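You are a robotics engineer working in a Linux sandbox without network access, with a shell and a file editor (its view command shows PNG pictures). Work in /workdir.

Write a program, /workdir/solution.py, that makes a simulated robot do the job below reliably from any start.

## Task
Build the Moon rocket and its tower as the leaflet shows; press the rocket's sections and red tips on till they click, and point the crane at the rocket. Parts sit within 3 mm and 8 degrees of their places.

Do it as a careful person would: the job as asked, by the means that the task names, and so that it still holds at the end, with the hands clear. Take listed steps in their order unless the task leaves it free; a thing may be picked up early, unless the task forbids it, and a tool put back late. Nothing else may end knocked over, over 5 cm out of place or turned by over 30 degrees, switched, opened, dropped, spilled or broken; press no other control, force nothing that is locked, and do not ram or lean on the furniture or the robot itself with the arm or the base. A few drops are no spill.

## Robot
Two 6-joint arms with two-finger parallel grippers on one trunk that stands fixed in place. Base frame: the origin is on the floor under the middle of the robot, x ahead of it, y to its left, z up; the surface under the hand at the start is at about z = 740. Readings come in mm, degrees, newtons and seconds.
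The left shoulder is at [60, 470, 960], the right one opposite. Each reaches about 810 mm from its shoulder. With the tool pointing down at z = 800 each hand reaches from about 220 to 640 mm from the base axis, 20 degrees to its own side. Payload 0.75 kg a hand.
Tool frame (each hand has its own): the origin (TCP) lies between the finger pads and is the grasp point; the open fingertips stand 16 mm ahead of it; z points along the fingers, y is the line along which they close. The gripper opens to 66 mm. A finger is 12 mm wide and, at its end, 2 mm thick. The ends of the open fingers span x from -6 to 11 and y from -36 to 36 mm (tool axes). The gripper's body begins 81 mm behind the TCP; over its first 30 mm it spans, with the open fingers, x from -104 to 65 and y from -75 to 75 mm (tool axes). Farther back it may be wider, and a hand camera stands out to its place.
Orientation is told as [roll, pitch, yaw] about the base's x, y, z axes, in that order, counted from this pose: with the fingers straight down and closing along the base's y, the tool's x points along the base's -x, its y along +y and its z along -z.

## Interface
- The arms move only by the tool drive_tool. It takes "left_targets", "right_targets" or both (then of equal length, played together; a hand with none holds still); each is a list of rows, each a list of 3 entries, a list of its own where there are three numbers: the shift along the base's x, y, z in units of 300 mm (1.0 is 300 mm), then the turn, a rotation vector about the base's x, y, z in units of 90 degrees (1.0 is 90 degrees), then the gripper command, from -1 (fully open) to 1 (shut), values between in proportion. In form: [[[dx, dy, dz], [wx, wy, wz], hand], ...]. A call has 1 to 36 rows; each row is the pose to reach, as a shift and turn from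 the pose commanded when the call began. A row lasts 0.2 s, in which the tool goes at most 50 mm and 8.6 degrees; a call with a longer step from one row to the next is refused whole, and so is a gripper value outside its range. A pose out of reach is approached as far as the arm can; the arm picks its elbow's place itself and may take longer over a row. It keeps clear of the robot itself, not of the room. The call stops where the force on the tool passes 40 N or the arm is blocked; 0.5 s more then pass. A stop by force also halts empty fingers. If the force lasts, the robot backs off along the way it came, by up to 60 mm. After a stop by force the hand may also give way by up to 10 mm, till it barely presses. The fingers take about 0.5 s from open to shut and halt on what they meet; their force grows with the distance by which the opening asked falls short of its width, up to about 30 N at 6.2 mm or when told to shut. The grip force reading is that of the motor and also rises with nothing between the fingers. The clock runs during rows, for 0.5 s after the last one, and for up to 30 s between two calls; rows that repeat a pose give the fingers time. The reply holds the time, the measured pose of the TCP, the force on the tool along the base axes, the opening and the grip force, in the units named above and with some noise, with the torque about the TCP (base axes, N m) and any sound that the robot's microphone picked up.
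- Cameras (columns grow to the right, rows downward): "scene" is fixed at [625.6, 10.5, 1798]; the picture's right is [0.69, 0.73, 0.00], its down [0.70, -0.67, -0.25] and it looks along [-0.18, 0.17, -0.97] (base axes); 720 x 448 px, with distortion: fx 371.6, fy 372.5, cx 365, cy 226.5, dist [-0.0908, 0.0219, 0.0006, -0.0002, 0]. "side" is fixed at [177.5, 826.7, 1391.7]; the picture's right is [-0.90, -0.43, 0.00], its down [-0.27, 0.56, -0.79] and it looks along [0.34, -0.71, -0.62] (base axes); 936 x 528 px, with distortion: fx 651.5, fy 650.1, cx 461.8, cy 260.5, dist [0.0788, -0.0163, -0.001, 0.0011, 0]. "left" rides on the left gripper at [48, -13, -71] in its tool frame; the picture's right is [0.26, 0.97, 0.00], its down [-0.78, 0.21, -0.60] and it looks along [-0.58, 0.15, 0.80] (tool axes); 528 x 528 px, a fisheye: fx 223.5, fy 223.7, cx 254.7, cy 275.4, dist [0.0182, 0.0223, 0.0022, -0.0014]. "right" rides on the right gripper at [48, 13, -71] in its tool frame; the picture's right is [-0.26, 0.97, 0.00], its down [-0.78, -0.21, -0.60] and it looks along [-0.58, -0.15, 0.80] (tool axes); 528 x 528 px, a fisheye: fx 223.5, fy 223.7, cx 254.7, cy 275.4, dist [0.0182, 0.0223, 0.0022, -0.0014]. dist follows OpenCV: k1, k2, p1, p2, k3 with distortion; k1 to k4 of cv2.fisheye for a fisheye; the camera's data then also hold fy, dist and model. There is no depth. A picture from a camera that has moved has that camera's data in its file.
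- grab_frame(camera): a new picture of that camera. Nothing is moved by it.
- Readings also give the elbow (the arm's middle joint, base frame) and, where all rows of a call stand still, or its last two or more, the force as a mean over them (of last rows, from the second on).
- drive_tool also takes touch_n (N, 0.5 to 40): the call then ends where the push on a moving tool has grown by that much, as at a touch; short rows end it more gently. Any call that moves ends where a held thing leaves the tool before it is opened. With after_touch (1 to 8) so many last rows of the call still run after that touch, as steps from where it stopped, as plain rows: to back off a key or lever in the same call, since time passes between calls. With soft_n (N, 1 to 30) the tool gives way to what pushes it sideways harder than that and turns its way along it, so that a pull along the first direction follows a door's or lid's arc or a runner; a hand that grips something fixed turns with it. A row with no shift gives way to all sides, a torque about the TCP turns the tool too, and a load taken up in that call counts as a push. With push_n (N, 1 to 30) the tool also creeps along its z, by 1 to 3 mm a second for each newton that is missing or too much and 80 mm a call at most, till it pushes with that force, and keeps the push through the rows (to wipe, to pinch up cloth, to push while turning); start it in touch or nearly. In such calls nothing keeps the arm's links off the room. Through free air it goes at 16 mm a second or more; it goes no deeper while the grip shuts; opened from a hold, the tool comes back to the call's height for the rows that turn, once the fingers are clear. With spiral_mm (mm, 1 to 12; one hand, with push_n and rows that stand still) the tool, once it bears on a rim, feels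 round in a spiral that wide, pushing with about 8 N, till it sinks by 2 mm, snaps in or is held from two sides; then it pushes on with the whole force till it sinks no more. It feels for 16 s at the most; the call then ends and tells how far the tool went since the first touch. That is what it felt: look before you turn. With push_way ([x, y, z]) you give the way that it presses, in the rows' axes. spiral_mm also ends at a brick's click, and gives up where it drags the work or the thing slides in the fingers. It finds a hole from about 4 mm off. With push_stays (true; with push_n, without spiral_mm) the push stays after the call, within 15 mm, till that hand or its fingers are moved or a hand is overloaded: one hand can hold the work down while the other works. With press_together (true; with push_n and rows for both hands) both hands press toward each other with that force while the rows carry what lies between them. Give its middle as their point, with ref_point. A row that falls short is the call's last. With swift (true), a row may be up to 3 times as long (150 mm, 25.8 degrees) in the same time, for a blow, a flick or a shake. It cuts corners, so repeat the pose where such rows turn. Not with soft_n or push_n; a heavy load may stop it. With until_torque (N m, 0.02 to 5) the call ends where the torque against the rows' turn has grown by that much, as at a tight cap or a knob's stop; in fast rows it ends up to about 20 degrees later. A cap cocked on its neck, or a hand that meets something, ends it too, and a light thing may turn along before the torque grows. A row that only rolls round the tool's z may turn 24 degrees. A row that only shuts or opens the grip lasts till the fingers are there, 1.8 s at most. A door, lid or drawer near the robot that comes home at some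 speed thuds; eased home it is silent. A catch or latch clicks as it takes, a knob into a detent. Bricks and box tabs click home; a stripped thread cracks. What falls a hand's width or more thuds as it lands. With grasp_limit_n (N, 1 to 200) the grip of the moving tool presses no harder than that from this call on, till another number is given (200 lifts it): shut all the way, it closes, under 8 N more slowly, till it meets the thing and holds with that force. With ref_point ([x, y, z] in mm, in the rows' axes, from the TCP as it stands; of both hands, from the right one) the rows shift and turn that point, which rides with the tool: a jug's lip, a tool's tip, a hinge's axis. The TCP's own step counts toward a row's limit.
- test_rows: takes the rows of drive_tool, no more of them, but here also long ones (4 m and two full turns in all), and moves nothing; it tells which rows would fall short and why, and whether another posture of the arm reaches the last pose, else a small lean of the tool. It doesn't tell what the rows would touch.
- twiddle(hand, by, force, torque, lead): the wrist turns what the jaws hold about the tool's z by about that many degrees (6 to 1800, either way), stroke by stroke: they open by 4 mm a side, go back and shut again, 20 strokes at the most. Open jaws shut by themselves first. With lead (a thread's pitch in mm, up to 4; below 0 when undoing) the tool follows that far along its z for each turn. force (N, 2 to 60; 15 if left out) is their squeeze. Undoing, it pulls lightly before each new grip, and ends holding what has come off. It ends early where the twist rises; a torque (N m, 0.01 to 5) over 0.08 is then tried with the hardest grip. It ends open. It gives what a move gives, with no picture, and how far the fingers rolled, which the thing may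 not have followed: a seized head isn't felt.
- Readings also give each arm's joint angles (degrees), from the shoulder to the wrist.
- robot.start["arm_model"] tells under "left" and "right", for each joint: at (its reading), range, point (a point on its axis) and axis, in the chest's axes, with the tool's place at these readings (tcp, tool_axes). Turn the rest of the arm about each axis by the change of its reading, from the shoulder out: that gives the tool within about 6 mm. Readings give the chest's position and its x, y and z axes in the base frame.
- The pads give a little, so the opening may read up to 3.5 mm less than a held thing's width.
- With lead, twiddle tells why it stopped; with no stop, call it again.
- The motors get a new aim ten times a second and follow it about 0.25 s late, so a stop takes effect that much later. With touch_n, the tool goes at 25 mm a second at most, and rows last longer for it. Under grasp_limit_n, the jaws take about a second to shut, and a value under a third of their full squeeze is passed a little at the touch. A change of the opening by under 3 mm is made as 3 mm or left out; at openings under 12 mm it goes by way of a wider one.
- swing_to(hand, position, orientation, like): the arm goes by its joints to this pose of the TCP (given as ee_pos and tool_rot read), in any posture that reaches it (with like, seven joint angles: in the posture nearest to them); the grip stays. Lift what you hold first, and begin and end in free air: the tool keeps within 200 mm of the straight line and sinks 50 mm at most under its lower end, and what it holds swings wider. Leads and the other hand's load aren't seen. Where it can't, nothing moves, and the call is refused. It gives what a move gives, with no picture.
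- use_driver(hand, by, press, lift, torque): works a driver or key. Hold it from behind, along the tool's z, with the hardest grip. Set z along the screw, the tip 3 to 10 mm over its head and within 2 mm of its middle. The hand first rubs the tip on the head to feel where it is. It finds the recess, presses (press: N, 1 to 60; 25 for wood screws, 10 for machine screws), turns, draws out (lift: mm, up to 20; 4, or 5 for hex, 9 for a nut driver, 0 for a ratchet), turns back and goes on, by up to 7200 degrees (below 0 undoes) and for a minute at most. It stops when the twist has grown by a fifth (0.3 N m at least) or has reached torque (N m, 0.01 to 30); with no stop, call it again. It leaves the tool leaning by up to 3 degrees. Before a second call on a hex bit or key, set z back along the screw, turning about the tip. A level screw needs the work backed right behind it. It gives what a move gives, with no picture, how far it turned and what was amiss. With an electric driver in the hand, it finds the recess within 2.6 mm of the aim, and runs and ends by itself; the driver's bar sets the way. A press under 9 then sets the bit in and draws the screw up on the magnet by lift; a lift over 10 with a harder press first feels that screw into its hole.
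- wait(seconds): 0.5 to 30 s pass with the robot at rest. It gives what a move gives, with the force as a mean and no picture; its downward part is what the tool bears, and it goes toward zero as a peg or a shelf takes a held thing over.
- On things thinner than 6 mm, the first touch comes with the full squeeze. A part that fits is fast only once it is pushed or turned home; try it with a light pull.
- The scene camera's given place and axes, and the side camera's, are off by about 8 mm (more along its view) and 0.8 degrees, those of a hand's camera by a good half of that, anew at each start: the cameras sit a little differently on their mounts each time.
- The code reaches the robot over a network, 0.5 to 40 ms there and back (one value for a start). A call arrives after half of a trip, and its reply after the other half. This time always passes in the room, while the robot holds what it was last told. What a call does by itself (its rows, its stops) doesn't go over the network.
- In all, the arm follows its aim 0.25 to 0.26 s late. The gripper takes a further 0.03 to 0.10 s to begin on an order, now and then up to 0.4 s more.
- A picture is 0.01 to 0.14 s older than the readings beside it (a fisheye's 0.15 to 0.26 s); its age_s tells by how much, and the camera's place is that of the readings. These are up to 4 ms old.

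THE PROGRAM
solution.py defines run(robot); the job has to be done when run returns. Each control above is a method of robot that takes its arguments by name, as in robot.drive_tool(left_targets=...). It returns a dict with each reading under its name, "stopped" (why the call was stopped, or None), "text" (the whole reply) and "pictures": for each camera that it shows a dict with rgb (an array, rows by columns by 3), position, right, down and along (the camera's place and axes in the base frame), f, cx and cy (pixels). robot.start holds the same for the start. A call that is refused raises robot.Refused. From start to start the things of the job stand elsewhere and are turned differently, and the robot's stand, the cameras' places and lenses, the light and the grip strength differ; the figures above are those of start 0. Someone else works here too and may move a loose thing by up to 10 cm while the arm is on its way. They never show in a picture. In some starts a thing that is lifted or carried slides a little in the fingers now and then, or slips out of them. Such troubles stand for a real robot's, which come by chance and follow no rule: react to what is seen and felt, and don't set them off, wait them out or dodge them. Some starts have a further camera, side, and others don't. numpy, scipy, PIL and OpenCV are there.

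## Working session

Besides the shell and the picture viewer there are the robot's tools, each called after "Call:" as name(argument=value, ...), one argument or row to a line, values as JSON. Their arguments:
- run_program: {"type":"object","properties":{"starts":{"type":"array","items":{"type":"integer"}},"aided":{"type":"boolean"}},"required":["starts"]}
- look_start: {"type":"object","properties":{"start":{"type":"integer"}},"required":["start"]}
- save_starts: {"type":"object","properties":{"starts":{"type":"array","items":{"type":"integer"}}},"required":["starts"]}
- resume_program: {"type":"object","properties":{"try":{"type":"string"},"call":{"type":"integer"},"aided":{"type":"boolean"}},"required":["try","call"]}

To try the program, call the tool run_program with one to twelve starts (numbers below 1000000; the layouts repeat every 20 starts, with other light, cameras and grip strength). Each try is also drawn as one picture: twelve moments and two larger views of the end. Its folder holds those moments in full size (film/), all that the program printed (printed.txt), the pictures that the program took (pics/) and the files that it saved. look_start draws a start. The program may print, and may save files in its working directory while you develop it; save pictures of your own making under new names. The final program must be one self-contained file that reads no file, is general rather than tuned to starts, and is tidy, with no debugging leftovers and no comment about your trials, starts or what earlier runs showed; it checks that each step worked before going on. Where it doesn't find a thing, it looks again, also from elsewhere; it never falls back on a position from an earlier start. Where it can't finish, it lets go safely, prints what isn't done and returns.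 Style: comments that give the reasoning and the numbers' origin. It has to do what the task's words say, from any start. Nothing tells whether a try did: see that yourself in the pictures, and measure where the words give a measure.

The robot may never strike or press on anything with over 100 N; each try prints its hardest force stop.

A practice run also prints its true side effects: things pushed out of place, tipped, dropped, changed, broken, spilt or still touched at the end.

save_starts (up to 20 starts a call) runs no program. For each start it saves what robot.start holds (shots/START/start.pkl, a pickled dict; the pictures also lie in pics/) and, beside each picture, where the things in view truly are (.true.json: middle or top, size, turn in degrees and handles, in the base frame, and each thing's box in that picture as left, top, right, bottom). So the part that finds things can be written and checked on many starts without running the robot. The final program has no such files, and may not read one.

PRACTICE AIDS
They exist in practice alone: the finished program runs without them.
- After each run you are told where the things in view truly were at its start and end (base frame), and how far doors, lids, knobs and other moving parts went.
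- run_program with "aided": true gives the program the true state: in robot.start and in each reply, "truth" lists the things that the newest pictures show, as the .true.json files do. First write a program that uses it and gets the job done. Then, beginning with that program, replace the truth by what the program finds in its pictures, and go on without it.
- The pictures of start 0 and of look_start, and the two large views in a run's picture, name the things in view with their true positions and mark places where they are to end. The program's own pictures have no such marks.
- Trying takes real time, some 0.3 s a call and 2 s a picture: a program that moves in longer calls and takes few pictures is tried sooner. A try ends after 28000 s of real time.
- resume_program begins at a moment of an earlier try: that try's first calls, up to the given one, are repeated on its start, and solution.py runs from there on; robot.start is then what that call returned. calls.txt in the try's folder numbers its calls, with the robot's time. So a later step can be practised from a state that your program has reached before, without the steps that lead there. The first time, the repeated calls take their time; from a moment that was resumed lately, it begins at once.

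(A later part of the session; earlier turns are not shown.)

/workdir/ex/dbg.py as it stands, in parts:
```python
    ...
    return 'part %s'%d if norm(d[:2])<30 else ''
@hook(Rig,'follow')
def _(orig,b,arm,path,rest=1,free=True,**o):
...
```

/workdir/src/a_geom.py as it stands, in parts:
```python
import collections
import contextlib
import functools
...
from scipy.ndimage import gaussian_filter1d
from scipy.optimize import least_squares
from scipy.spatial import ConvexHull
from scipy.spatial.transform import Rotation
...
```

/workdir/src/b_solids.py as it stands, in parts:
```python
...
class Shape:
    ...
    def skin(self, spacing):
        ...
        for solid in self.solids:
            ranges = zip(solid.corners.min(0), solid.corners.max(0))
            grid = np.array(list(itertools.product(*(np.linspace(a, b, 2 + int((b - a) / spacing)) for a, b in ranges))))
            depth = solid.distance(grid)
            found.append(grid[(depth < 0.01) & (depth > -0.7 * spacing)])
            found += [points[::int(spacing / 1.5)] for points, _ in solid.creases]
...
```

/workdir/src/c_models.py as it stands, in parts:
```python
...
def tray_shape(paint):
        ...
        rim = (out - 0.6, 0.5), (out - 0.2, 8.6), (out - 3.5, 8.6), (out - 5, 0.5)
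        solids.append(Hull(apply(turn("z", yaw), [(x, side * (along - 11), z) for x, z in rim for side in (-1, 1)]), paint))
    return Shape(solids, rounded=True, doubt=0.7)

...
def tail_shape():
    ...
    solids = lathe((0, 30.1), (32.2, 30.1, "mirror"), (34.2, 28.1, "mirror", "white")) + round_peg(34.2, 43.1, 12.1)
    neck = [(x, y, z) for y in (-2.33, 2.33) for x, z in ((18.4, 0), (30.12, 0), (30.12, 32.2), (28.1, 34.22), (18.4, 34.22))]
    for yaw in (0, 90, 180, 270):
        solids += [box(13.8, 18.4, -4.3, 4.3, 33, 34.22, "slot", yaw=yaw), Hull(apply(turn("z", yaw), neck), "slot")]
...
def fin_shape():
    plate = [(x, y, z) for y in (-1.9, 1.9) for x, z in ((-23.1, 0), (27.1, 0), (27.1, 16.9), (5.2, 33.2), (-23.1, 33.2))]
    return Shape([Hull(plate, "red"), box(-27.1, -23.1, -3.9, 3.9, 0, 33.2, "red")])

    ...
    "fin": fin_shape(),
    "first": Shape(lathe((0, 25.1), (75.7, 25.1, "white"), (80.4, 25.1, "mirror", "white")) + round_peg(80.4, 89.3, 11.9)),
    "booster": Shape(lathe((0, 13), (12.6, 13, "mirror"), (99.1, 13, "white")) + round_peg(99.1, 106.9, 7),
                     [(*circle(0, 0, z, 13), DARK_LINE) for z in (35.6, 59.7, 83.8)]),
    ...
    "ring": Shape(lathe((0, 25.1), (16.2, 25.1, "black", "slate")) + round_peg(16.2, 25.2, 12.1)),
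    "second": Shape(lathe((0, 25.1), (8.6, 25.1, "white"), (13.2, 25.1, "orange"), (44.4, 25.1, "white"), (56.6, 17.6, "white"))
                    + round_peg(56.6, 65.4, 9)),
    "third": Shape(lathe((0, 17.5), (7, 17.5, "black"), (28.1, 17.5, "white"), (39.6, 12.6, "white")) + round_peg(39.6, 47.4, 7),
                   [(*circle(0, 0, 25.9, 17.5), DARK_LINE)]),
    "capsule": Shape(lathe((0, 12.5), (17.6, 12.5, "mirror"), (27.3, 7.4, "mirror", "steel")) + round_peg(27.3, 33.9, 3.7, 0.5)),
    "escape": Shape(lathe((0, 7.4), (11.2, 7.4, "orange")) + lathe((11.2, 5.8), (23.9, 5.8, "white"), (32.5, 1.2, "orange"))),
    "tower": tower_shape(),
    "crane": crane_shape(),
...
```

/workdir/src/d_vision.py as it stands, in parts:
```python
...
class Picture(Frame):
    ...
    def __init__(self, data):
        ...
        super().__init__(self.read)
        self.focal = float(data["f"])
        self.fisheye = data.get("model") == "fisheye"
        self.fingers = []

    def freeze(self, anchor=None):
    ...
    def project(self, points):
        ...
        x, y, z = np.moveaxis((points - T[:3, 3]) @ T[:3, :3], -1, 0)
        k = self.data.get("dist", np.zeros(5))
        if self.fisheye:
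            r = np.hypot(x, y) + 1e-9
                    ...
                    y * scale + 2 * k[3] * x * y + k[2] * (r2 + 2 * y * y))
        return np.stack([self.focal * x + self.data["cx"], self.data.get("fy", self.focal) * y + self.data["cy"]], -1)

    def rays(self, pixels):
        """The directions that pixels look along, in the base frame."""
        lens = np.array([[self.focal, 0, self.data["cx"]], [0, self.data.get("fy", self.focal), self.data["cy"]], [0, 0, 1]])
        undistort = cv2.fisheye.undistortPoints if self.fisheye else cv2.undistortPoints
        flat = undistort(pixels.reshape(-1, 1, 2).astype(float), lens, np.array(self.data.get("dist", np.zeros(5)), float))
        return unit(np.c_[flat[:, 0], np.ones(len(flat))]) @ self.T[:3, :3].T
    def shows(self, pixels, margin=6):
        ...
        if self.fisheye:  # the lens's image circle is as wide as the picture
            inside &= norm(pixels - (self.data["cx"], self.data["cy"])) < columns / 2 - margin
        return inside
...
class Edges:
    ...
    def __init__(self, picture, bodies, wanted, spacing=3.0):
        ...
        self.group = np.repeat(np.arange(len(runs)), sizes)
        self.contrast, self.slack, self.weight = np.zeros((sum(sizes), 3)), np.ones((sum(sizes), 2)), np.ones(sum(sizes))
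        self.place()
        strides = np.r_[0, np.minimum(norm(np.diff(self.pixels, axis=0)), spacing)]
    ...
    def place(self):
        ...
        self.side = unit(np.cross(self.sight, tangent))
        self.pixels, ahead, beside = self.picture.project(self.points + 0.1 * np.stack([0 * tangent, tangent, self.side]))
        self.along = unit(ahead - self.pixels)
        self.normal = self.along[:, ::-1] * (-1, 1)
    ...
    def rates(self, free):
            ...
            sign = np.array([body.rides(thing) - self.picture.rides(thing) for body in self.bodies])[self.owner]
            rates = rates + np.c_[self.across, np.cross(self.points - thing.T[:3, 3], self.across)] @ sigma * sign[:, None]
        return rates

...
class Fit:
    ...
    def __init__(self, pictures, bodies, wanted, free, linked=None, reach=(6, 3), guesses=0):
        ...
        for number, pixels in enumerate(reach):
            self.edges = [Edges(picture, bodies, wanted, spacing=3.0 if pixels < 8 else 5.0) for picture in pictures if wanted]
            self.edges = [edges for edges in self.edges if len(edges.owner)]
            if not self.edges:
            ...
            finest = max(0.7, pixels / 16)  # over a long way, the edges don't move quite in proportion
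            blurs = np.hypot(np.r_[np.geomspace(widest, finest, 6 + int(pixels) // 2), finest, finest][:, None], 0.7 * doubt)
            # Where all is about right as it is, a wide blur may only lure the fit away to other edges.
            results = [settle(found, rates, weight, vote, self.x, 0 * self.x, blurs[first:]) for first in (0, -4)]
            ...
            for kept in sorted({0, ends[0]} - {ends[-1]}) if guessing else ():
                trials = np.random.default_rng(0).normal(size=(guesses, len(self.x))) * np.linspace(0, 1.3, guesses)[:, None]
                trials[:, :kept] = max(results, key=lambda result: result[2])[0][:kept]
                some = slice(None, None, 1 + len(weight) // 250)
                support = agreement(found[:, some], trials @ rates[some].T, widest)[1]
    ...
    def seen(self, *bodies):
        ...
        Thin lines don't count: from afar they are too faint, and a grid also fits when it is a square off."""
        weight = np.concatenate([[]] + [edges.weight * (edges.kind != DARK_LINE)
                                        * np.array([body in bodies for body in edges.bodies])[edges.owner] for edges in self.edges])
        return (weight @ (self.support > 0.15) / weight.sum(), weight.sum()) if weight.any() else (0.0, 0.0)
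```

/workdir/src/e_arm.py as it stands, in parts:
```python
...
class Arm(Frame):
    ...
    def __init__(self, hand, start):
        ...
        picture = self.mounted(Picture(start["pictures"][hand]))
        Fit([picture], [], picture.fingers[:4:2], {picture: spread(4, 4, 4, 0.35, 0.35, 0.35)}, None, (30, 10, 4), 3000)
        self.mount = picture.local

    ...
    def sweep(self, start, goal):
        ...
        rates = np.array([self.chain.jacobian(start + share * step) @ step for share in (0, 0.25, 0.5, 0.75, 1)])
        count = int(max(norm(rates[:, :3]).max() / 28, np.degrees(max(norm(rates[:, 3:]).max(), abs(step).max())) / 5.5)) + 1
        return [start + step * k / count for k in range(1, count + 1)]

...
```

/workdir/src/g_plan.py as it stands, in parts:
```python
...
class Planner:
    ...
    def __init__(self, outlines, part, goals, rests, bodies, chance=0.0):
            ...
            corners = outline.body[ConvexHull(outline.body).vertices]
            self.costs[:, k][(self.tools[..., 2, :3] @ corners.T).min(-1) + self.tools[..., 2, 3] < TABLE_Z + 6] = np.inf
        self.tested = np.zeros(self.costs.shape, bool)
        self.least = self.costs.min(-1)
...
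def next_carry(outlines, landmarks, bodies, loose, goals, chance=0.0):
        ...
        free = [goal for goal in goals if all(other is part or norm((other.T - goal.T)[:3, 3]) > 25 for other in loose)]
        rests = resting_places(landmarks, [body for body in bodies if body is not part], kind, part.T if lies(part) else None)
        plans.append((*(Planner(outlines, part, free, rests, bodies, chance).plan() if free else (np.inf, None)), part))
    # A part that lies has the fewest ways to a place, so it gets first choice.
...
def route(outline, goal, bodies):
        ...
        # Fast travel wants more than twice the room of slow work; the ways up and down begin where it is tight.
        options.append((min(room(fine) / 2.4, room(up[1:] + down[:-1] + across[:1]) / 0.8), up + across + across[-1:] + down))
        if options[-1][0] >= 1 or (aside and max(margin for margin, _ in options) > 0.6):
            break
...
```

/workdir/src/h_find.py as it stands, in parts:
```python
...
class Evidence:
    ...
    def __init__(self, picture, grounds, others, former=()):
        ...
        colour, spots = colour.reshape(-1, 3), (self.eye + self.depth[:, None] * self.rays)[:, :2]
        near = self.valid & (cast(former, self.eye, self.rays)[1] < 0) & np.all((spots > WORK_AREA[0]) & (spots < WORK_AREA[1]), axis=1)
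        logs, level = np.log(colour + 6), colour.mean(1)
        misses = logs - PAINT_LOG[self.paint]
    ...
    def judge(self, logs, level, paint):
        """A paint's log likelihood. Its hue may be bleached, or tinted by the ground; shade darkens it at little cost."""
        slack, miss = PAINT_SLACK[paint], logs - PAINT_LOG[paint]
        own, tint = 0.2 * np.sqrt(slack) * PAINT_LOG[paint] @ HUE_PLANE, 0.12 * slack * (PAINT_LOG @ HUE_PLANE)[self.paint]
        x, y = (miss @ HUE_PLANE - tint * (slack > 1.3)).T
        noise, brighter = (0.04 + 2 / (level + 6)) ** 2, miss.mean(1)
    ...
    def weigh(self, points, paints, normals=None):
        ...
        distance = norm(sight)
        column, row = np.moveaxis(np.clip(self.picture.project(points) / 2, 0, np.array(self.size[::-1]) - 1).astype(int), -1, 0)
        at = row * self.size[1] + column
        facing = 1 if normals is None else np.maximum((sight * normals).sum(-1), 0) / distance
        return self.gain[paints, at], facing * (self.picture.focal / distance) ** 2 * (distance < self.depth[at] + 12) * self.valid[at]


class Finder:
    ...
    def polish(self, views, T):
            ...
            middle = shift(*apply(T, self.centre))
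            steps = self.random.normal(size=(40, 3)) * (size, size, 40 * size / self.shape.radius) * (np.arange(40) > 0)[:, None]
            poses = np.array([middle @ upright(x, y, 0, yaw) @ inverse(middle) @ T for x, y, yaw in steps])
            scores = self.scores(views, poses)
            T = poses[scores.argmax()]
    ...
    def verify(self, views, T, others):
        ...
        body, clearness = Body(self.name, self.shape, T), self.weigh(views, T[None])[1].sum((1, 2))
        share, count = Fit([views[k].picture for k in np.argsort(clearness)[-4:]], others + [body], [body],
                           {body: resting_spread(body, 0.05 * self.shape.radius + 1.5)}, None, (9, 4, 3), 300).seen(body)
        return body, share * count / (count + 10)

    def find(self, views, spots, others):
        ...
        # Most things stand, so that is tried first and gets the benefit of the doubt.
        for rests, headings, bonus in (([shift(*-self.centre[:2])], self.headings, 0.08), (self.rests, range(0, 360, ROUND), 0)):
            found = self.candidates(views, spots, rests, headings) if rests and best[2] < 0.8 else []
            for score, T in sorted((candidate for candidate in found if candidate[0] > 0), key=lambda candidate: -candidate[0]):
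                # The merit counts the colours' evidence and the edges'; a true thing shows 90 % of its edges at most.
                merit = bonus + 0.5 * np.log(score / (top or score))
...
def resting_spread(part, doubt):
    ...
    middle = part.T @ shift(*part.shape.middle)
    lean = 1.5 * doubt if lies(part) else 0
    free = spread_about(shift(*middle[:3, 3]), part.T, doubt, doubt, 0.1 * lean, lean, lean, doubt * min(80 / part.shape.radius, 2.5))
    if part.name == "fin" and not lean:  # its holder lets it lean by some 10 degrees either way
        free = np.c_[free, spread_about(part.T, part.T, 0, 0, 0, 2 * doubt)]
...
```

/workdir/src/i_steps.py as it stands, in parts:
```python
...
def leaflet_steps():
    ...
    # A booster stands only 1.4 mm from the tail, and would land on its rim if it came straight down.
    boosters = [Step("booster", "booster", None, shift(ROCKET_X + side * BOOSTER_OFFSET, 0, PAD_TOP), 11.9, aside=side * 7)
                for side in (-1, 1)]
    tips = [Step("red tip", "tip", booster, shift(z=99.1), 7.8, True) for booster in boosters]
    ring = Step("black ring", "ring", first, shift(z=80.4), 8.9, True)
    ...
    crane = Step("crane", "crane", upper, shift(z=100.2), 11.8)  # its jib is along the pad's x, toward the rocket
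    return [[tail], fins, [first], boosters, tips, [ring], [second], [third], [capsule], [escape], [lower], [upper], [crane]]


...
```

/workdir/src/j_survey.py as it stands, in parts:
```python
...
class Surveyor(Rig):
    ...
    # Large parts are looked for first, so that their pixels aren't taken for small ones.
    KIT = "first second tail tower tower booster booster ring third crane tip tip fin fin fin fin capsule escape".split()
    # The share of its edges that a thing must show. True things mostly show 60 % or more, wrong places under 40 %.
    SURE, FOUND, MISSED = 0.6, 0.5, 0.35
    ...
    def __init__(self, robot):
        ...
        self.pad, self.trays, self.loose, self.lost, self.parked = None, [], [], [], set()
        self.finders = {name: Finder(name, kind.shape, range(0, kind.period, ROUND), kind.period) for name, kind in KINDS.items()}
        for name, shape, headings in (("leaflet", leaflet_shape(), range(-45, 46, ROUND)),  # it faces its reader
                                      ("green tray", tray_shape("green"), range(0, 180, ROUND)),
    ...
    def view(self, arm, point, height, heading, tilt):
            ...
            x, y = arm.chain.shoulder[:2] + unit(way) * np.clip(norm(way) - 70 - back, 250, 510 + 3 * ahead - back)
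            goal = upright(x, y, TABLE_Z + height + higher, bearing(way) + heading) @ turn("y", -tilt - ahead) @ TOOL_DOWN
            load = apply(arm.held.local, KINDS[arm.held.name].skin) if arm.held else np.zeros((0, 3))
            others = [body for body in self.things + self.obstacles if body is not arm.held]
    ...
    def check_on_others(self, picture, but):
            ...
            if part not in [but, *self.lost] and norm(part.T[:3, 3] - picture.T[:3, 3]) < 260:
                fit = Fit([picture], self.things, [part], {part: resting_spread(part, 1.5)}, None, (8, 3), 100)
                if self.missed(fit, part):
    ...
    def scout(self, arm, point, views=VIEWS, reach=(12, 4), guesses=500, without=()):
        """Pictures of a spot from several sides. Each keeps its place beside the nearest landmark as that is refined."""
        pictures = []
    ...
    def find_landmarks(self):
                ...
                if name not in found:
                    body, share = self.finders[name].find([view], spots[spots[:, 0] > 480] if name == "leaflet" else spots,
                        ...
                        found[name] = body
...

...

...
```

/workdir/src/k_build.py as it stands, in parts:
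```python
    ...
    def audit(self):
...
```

```bash
cd /workdir && cat > /tmp/tidy1.py <<'EOF'
import sys; sys.path.insert(0,'/workdir')
from ed import sub
A,B,C,D,E,F,G,H,I,J,K=['src/'+n for n in 'a_geom.py b_solids.py c_models.py d_vision.py e_arm.py f_rig.py g_plan.py h_find.py i_steps.py j_survey.py k_build.py'.split()]
sub(A,'from scipy.optimize import least_squares\n','')
sub(A,'import collections\n','''"""Builds the Moon rocket and its tower from the parts in the two trays.

The arms' readings are some mm and degrees off, so every picture of a hand's camera is fitted to models of the
kit, which places the parts and calibrates the arm at once. Each of the leaflet's steps is planned for whichever
hand can do it, is checked by sight, touch and sound, and is tried again from a fresh look if it didn't work.
"""

import collections
''')
sub(B,'''            ranges = zip(solid.corners.min(0), solid.corners.max(0))
            grid = np.array(list(itertools.product(*(np.linspace(a, b, 2 + int((b - a) / spacing)) for a, b in ranges))))
''','''            ranges = zip(solid.corners.min(0), solid.corners.max(0))
            ticks = [np.linspace(a, b, 2 + int((b - a) / spacing)) for a, b in ranges]
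            grid = np.array(list(itertools.product(*ticks)))
''')
sub(C,'''        solids.append(Hull(apply(turn("z", yaw), [(x, side * (along - 11), z) for x, z in rim for side in (-1, 1)]), paint))
''','''        corners = [(x, side * (along - 11), z) for x, z in rim for side in (-1, 1)]
        solids.append(Hull(apply(turn("z", yaw), corners), paint))
''')
sub(C,'''    neck = [(x, y, z) for y in (-2.33, 2.33) for x, z in ((18.4, 0), (30.12, 0), (30.12, 32.2), (28.1, 34.22), (18.4, 34.22))]
''','''    profile = (18.4, 0), (30.12, 0), (30.12, 32.2), (28.1, 34.22), (18.4, 34.22)
    neck = [(x, y, z) for y in (-2.33, 2.33) for x, z in profile]
''')
sub(C,'''    plate = [(x, y, z) for y in (-1.9, 1.9) for x, z in ((-23.1, 0), (27.1, 0), (27.1, 16.9), (5.2, 33.2), (-23.1, 33.2))]
''','''    profile = (-23.1, 0), (27.1, 0), (27.1, 16.9), (5.2, 33.2), (-23.1, 33.2)
    plate = [(x, y, z) for y in (-1.9, 1.9) for x, z in profile]
''')
sub(C,'''(80.4, 25.1, "mirror", "white")) + round_peg(80.4, 89.3, 11.9)),''','''(80.4, 25.1, "mirror", "white"))
                   + round_peg(80.4, 89.3, 11.9)),''')
sub(C,'''(44.4, 25.1, "white"), (56.6, 17.6, "white"))
                    + round_peg(56.6, 65.4, 9)),''','''(44.4, 25.1, "white"),
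                          (56.6, 17.6, "white")) + round_peg(56.6, 65.4, 9)),''')
sub(C,''' + round_peg(39.6, 47.4, 7),
                   [(*circle''','''
                   + round_peg(39.6, 47.4, 7), [(*circle''')
sub(C,''' + round_peg(27.3, 33.9, 3.7, 0.5)),''','''
                     + round_peg(27.3, 33.9, 3.7, 0.5)),''')
sub(C,''' + lathe((11.2, 5.8), (23.9''','''
                    + lathe((11.2, 5.8), (23.9''')
sub(D,'''        self.focal = float(data["f"])
''','''        self.focal = float(data["f"])
        self.lens = np.array([[self.focal, 0, data["cx"]], [0, data.get("fy", self.focal), data["cy"]], [0, 0, 1]])
        self.distortion = np.array(data.get("dist", np.zeros(5)), float)
''')
sub(D,'''        k = self.data.get("dist", np.zeros(5))
''','''        k = self.distortion
''')
sub(D,'''        return np.stack([self.focal * x + self.data["cx"], self.data.get("fy", self.focal) * y + self.data["cy"]], -1)
''','''        return np.stack([x, y], -1) * self.lens.diagonal()[:2] + self.lens[:2, 2]
''')
sub(D,'''        lens = np.array([[self.focal, 0, self.data["cx"]], [0, self.data.get("fy", self.focal), self.data["cy"]], [0, 0, 1]])
''','')
sub(D,'''lens, np.array(self.data.get("dist", np.zeros(5)), float))''','''self.lens, self.distortion)''')
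sub(D,'''norm(pixels - (self.data["cx"], self.data["cy"]))''','''norm(pixels - self.lens[:2, 2])''')
sub(D,'''        self.contrast, self.slack, self.weight = np.zeros((sum(sizes), 3)), np.ones((sum(sizes), 2)), np.ones(sum(sizes))
''','''        count = sum(sizes)
        self.contrast, self.slack, self.weight = np.zeros((count, 3)), np.ones((count, 2)), np.ones(count)
''')
sub(D,'''        self.pixels, ahead, beside = self.picture.project(self.points + 0.1 * np.stack([0 * tangent, tangent, self.side]))
''','''        probes = self.points + 0.1 * np.stack([0 * tangent, tangent, self.side])
        self.pixels, ahead, beside = self.picture.project(probes)
''')
sub(D,'''            rates = rates + np.c_[self.across, np.cross(self.points - thing.T[:3, 3], self.across)] @ sigma * sign[:, None]
''','''            turning = np.cross(self.points - thing.T[:3, 3], self.across)
            rates = rates + np.c_[self.across, turning] @ sigma * sign[:, None]
''')
sub(D,'''            self.edges = [Edges(picture, bodies, wanted, spacing=3.0 if pixels < 8 else 5.0) for picture in pictures if wanted]
''','''            spacing = 3.0 if pixels < 8 else 5.0
            self.edges = [Edges(picture, bodies, wanted, spacing) for picture in pictures if wanted]
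''')
sub(D,'''            blurs = np.hypot(np.r_[np.geomspace(widest, finest, 6 + int(pixels) // 2), finest, finest][:, None], 0.7 * doubt)
''','''            blurs = np.r_[np.geomspace(widest, finest, 6 + int(pixels) // 2), finest, finest]
            blurs = np.hypot(blurs[:, None], 0.7 * doubt)
''')
sub(D,'''                trials = np.random.default_rng(0).normal(size=(guesses, len(self.x))) * np.linspace(0, 1.3, guesses)[:, None]
''','''                trials = np.random.default_rng(0).normal(size=(guesses, len(self.x)))
                trials *= np.linspace(0, 1.3, guesses)[:, None]
''')
sub(D,'''        weight = np.concatenate([[]] + [edges.weight * (edges.kind != DARK_LINE)
                                        * np.array([body in bodies for body in edges.bodies])[edges.owner] for edges in self.edges])
''','''        weight = np.zeros(0)
        for edges in self.edges:
            meant = np.array([body in bodies for body in edges.bodies])[edges.owner]
            weight = np.r_[weight, edges.weight * (edges.kind != DARK_LINE) * meant]
''')
sub(E,'''        count = int(max(norm(rates[:, :3]).max() / 28, np.degrees(max(norm(rates[:, 3:]).max(), abs(step).max())) / 5.5)) + 1
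''','''        way, angle = norm(rates[:, :3]).max(), np.degrees(max(norm(rates[:, 3:]).max(), abs(step).max()))
        count = int(max(way / 28, angle / 5.5)) + 1
''')
sub(G,'''            self.costs[:, k][(self.tools[..., 2, :3] @ corners.T).min(-1) + self.tools[..., 2, 3] < TABLE_Z + 6] = np.inf
''','''            lowest = (self.tools[..., 2, :3] @ corners.T).min(-1) + self.tools[..., 2, 3]
            self.costs[:, k][lowest < TABLE_Z + 6] = np.inf
''')
sub(G,'''        rests = resting_places(landmarks, [body for body in bodies if body is not part], kind, part.T if lies(part) else None)
''','''        others = [body for body in bodies if body is not part]
        rests = resting_places(landmarks, others, kind, part.T if lies(part) else None)
''')
sub(G,'''        options.append((min(room(fine) / 2.4, room(up[1:] + down[:-1] + across[:1]) / 0.8), up + across + across[-1:] + down))
''','''        margin = min(room(fine) / 2.4, room(up[1:] + down[:-1] + across[:1]) / 0.8)
        options.append((margin, up + across + across[-1:] + down))
''')
sub(G,'''        if options[-1][0] >= 1 or (aside and max(margin for margin, _ in options) > 0.6):''','''        if margin >= 1 or (aside and max(option[0] for option in options) > 0.6):''')
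sub(H,'''        near = self.valid & (cast(former, self.eye, self.rays)[1] < 0) & np.all((spots > WORK_AREA[0]) & (spots < WORK_AREA[1]), axis=1)
''','''        near = self.valid & np.all((spots > WORK_AREA[0]) & (spots < WORK_AREA[1]), axis=1)
        near &= cast(former, self.eye, self.rays)[1] < 0
''')
sub(H,'''"""A paint's log likelihood. Its hue may be bleached, or tinted by the ground; shade darkens it at little cost."""''','''"""A paint's log likelihood. Its hue may be bleached, or tinted by the ground; shade may darken it."""''')
sub(H,'''        own, tint = 0.2 * np.sqrt(slack) * PAINT_LOG[paint] @ HUE_PLANE, 0.12 * slack * (PAINT_LOG @ HUE_PLANE)[self.paint]
''','''        own = 0.2 * np.sqrt(slack) * PAINT_LOG[paint] @ HUE_PLANE
        tint = 0.12 * slack * (PAINT_LOG @ HUE_PLANE)[self.paint]
''')
sub(H,'''        column, row = np.moveaxis(np.clip(self.picture.project(points) / 2, 0, np.array(self.size[::-1]) - 1).astype(int), -1, 0)
        at = row * self.size[1] + column
''','''        cell = np.clip(self.picture.project(points) / 2, 0, np.array(self.size[::-1]) - 1).astype(int)
        at = cell[..., 1] * self.size[1] + cell[..., 0]
''')
sub(H,'''        return self.gain[paints, at], facing * (self.picture.focal / distance) ** 2 * (distance < self.depth[at] + 12) * self.valid[at]
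''','''        visible = (distance < self.depth[at] + 12) & self.valid[at]
        return self.gain[paints, at], facing * (self.picture.focal / distance) ** 2 * visible
''')
sub(H,'''            steps = self.random.normal(size=(40, 3)) * (size, size, 40 * size / self.shape.radius) * (np.arange(40) > 0)[:, None]
''','''            steps = self.random.normal(size=(40, 3)) * (size, size, 40 * size / self.shape.radius)
            steps[0] = 0
''')
sub(H,'''        share, count = Fit([views[k].picture for k in np.argsort(clearness)[-4:]], others + [body], [body],
                           {body: resting_spread(body, 0.05 * self.shape.radius + 1.5)}, None, (9, 4, 3), 300).seen(body)
''','''        pictures = [views[k].picture for k in np.argsort(clearness)[-4:]]
        free = {body: resting_spread(body, 0.05 * self.shape.radius + 1.5)}
        share, count = Fit(pictures, others + [body], [body], free, reach=(9, 4, 3), guesses=300).seen(body)
''')
sub(H,'''        for rests, headings, bonus in (([shift(*-self.centre[:2])], self.headings, 0.08), (self.rests, range(0, 360, ROUND), 0)):
''','''        standing, lying = ([shift(*-self.centre[:2])], self.headings, 0.08), (self.rests, range(0, 360, ROUND), 0)
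        for rests, headings, bonus in standing, lying:
''')
sub(H,'''            for score, T in sorted((candidate for candidate in found if candidate[0] > 0), key=lambda candidate: -candidate[0]):
''','''            for score, T in sorted((each for each in found if each[0] > 0), key=lambda each: -each[0]):
''')
sub(H,'''    lean = 1.5 * doubt if lies(part) else 0
    free = spread_about(shift(*middle[:3, 3]), part.T, doubt, doubt, 0.1 * lean, lean, lean, doubt * min(80 / part.shape.radius, 2.5))
''','''    lean, heading = 1.5 * doubt if lies(part) else 0, doubt * min(80 / part.shape.radius, 2.5)
    free = spread_about(shift(*middle[:3, 3]), part.T, doubt, doubt, 0.1 * lean, lean, lean, heading)
''')
sub(I,'''    boosters = [Step("booster", "booster", None, shift(ROCKET_X + side * BOOSTER_OFFSET, 0, PAD_TOP), 11.9, aside=side * 7)
                for side in (-1, 1)]
''','''    boosters = [Step("booster", "booster", None, shift(ROCKET_X + side * BOOSTER_OFFSET, 0, PAD_TOP), 11.9,
                     aside=side * 7) for side in (-1, 1)]
''')
sub(I,'''[capsule], [escape], [lower], [upper], [crane]]''','''[capsule], [escape],
            [lower], [upper], [crane]]''')
sub(J,'''    KIT = "first second tail tower tower booster booster ring third crane tip tip fin fin fin fin capsule escape".split()
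''','''    KIT = ["first", "second", "tail", "tower", "tower", "booster", "booster", "ring", "third", "crane", "tip", "tip",
           "fin", "fin", "fin", "fin", "capsule", "escape"]
''')
sub(J,'''kind.period) for name, kind in KINDS.items()}''','''kind.period)
                        for name, kind in KINDS.items()}''')
sub(J,'''            goal = upright(x, y, TABLE_Z + height + higher, bearing(way) + heading) @ turn("y", -tilt - ahead) @ TOOL_DOWN
''','''            place = upright(x, y, TABLE_Z + height + higher, bearing(way) + heading)
            goal = place @ turn("y", -tilt - ahead) @ TOOL_DOWN
''')
sub(J,'''Each keeps its place beside the nearest landmark as that is refined."""''','''Each stays put beside the nearest landmark as that is refined."""''')
sub(J,'''                    body, share = self.finders[name].find([view], spots[spots[:, 0] > 480] if name == "leaflet" else spots,
                                                          stand + list(found.values()))
''','''                    where = spots[spots[:, 0] > 480] if name == "leaflet" else spots  # it stands behind the rest
                    body, share = self.finders[name].find([view], where, stand + list(found.values()))
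''')
sub(J,'''            fit = Fit(near, self.things, [tray], {tray: spread(10, 10, yaw=3), **dict.fromkeys(near, play)}, None, (30, 9, 3), 2000)
''','''            free = {tray: spread(10, 10, yaw=3), **dict.fromkeys(near, play)}
            fit = Fit(near, self.things, [tray], free, reach=(30, 9, 3), guesses=2000)
''')
sub(J,'''"""Looks for loose parts at spots in pictures of the hands, and returns the names of those that weren't found."""''','''"""Looks for loose parts at spots in pictures of the hands; returns the names of those that weren't found."""''')
sub(J,'''                    Fit([view.picture], self.things, self.things, {view.picture: spread(0.7, 0.7, 0.7, 0.15, 0.15, 0.15)}, None, (3,))
''','''                    play = spread(0.7, 0.7, 0.7, 0.15, 0.15, 0.15)
                    Fit([view.picture], self.things, self.things, {view.picture: play}, reach=(3,))
''')
sub(J,'''            pictures += self.scout(arm, self.pad.T[:3, 3], ((210, 35, 25), (210, -35, 20)), (24, 9, 3), 2000, self.trays)
''','''            sides = (210, 35, 25), (210, -35, 20)
            pictures += self.scout(arm, self.pad.T[:3, 3], sides, (24, 9, 3), 2000, self.trays)
''')
sub(J,'''{part: resting_spread(part, 1.5)}, None, (8, 3), 100)''','''{part: resting_spread(part, 1.5)}, reach=(8, 3), guesses=100)''')
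sub(J,'''{picture: play}, None, (8, 3), 100)''','''{picture: play}, reach=(8, 3), guesses=100)''')
sub(K,'''                ways = [(0, 0), (-1, 0), (-0.6, 0.8), (-0.6, -0.8)]
                places = [shift(far * x, far * y) @ here @ turn("z", yaw) for x, y in ways for yaw in (0, angle, -angle)][1:]
                rival = min(((costs(place), place) for place in places if clear(place)), key=lambda way: norm(way[0]), default=best)
''','''                places = [shift(far * x, far * y) @ here @ turn("z", yaw)
                          for x, y in ((0, 0), (-1, 0), (-0.6, 0.8), (-0.6, -0.8)) for yaw in (0, angle, -angle)][1:]
                rivals = [(costs(place), place) for place in places if clear(place)]
                rival = min(rivals, key=lambda way: norm(way[0]), default=best)
''')
sub(K,'''        arm, hold = min(itertools.product(self.arms, holds), key=lambda way: strain(way[0], ends @ way[1]).sum() + way[1][2, 2] * 3)
''','''        arm, hold = min(itertools.product(self.arms, holds),
                        key=lambda way: strain(way[0], ends @ way[1]).sum() + way[1][2, 2] * 3)
''')
sub(K,'''        share, count = self.look(self.shoot(arm), {part: resting_spread(part, doubt)}, (8 + 3 * doubt, 4), 600).seen(part)
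''','''        fit = self.look(self.shoot(arm), {part: resting_spread(part, doubt)}, (8 + 3 * doubt, 4), 600)
        share, count = fit.seen(part)
''')
sub(K,'''        # A tall part sways in the fingers when it is stirred, and with its foot hidden its lean is seen a degree or two off.
        # So each further try also lands it a little ahead of the seat or behind it.
''','''        # A tall part sways in the fingers when it is stirred, and with its foot hidden its lean is seen a degree or
        # two off. So each further try also lands it a little ahead of the seat or behind it.
''')
sub(K,'''# Pushing down from wherever the fingertips have landed bends the stack least, unless they hold its neck aside.''','''# Pushing down from where the fingertips have landed bends the stack least, unless they hold its neck aside.''')
sub(K,'''        _, leg, part = next_carry(list(self.outlines.values()), self.landmarks, self.things + self.obstacles, self.loose,
                                  [step.station(self.pad) for step in steps], chance)
''','''        _, leg, part = next_carry(list(self.outlines.values()), self.landmarks, self.things + self.obstacles,
                                  self.loose, [step.station(self.pad) for step in steps], chance)
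''')
sub(K,'''{part: resting_spread(part, 3)}, None, (17, 4), 600)''','''{part: resting_spread(part, 3)}, reach=(17, 4), guesses=600)''')
sub(K,'''{step.part: spread(1, 1, 1)}, None, (5, 3))''','''{step.part: spread(1, 1, 1)}, reach=(5, 3))''')
sub(E,'''        Fit([picture], [], picture.fingers[:4:2], {picture: spread(4, 4, 4, 0.35, 0.35, 0.35)}, None, (30, 10, 4), 3000)
''','''        blades, free = picture.fingers[:4:2], {picture: spread(4, 4, 4, 0.35, 0.35, 0.35)}
        Fit([picture], [], blades, free, reach=(30, 10, 4), guesses=3000)
''')
EOF
python /tmp/tidy1.py && python build.py && python undef.py && awk 'length>120 {print substr(FILENAME,5,1)":"FNR":"$0}' src/*.py; grep -n "\.data\b" src/*.py off.py ex/dbg.py
```

```text
undefined []
unused []
self attrs undefined []
long lines []
src/d_vision.py:7:        self.data = data
ex/dbg.py:52:    LOG.append(dict(call=CALLS[0],pic={k:v for k,v in pic.data.items() if k!='rgb'},T=pic.T,hand=arm.hand,q=arm.q,width=arm.width,tool=arm.T,bodies=[(x.name,x.T,getattr(x.parent,'hand',None)) for x in b.things]))
```

```bash
cd /workdir && python - <<'EOF'
from ed import sub
sub('src/d_vision.py','        self.data = data\n','')
sub('ex/dbg.py',"@hook(Rig,'follow')","@hook(Picture,'__init__')\ndef _(orig,p,data): orig(p,data); p.data=data\n@hook(Rig,'follow')")
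EOF
python build.py ex/dbg.py && python -c "import ast;ast.parse(open('solution.py').read())" && ls *.py | tr '\n' ' '; cat rs.py | head -40
```

```text
armfit.py ba.py build.py cam.py camfit.py corr.py ed.py endv.py exlib.py fric.py hand.py lib.py mont.py mstat.py off.py ph.py plot.py pr.py rs.py shapes_d.py solution.py t.py t1.py t4.py t5.py t6.py t7.py tipfit.py tparts.py tplan.py truth.py tscene.py undef.py wb.py """replays recorded surveys offline: rs.py RUN.."""
from off import *
import truth
V='-v' in sys.argv
def dd(d): return np.r_[d[:3],np.degrees(d[3:])]
class Fake:
    class Refused(Exception): pass
    def __init__(s,run):
        s.n=int(run.split('start')[1]); s.start=pickle.load(open(f'/workdir/shots/{s.n}/start.pkl','rb'))
        F=sorted([f for f in glob.glob(f'/workdir/runs/{run}/pics/*.json') if not f.endswith('true.json') and not f.split('/')[-1].startswith('000')],key=lambda f:int(f.split('/')[-1].split('_')[0]))
        s.scene=[f for f in F if 'scene' in f][0]; s.hand=[f for f in F if 'scene' not in f][:14]
    def data(s,f): return {**json.load(open(f)),'rgb':cv2.imread(f[:-5]+'.png')[...,::-1]}
    def grab_frame(s,camera): return {'pictures':{camera:s.data(s.scene if camera=='scene' else s.next)}}
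class Stop(Exception): pass
class S(Builder):
    def take_command(s,arm): pass
    def park(s,arm): pass
    def travel(s,arm,goal):
        best=(1e9,None)
        for f in s.robot.hand:
            if arm.hand in f.split('/')[-1]:
                j=json.load(open(f)); T=Picture({**j,'rgb':np.zeros((2,2,3))}).read@inverse(arm.given_mount); d=gap(T,goal)
                best=min(best,(norm(d[:3])+200*norm(d[3:]),f))
        if best[0]>70: raise Stop('no such picture %.0f'%best[0])
        s.robot.next=best[1]; s.forget(arm,300)
    def view(s,*a):
        try: return super().view(*a)
        except Stop as e:
            if V: print('   (no picture)')
            return False
    def search(s,names,near): s.missing=list(names)
    def look(s,pic,*a,**k):
        P=[x.T for x in s.landmarks]; T=pic.parent.T; f=super().look(pic,*a,**k)
        if V: print('  look',pic.parent.hand,*['%s %.2f/%d'%(x.name[0],*f.seen(x))+(' MOVED%s'%dd(gap(p,x.T))[[0,1,5]] if norm(gap(p,x.T))>2 else '') for x,p in zip(s.landmarks,P) if f.seen(x)[1]>10],'arm',dd(gap(T,pic.parent.T))[:3],'LOST' if s.lost else '')
        s.shares+= [(x.name[0],f.seen(x)[0]) for x in s.landmarks if f.seen(x)[1]>150]
        return f
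_find=Finder.find
def find(f,views,*a):
    b,sh=_find(f,views,*a)
    if b: b.share=sh
```

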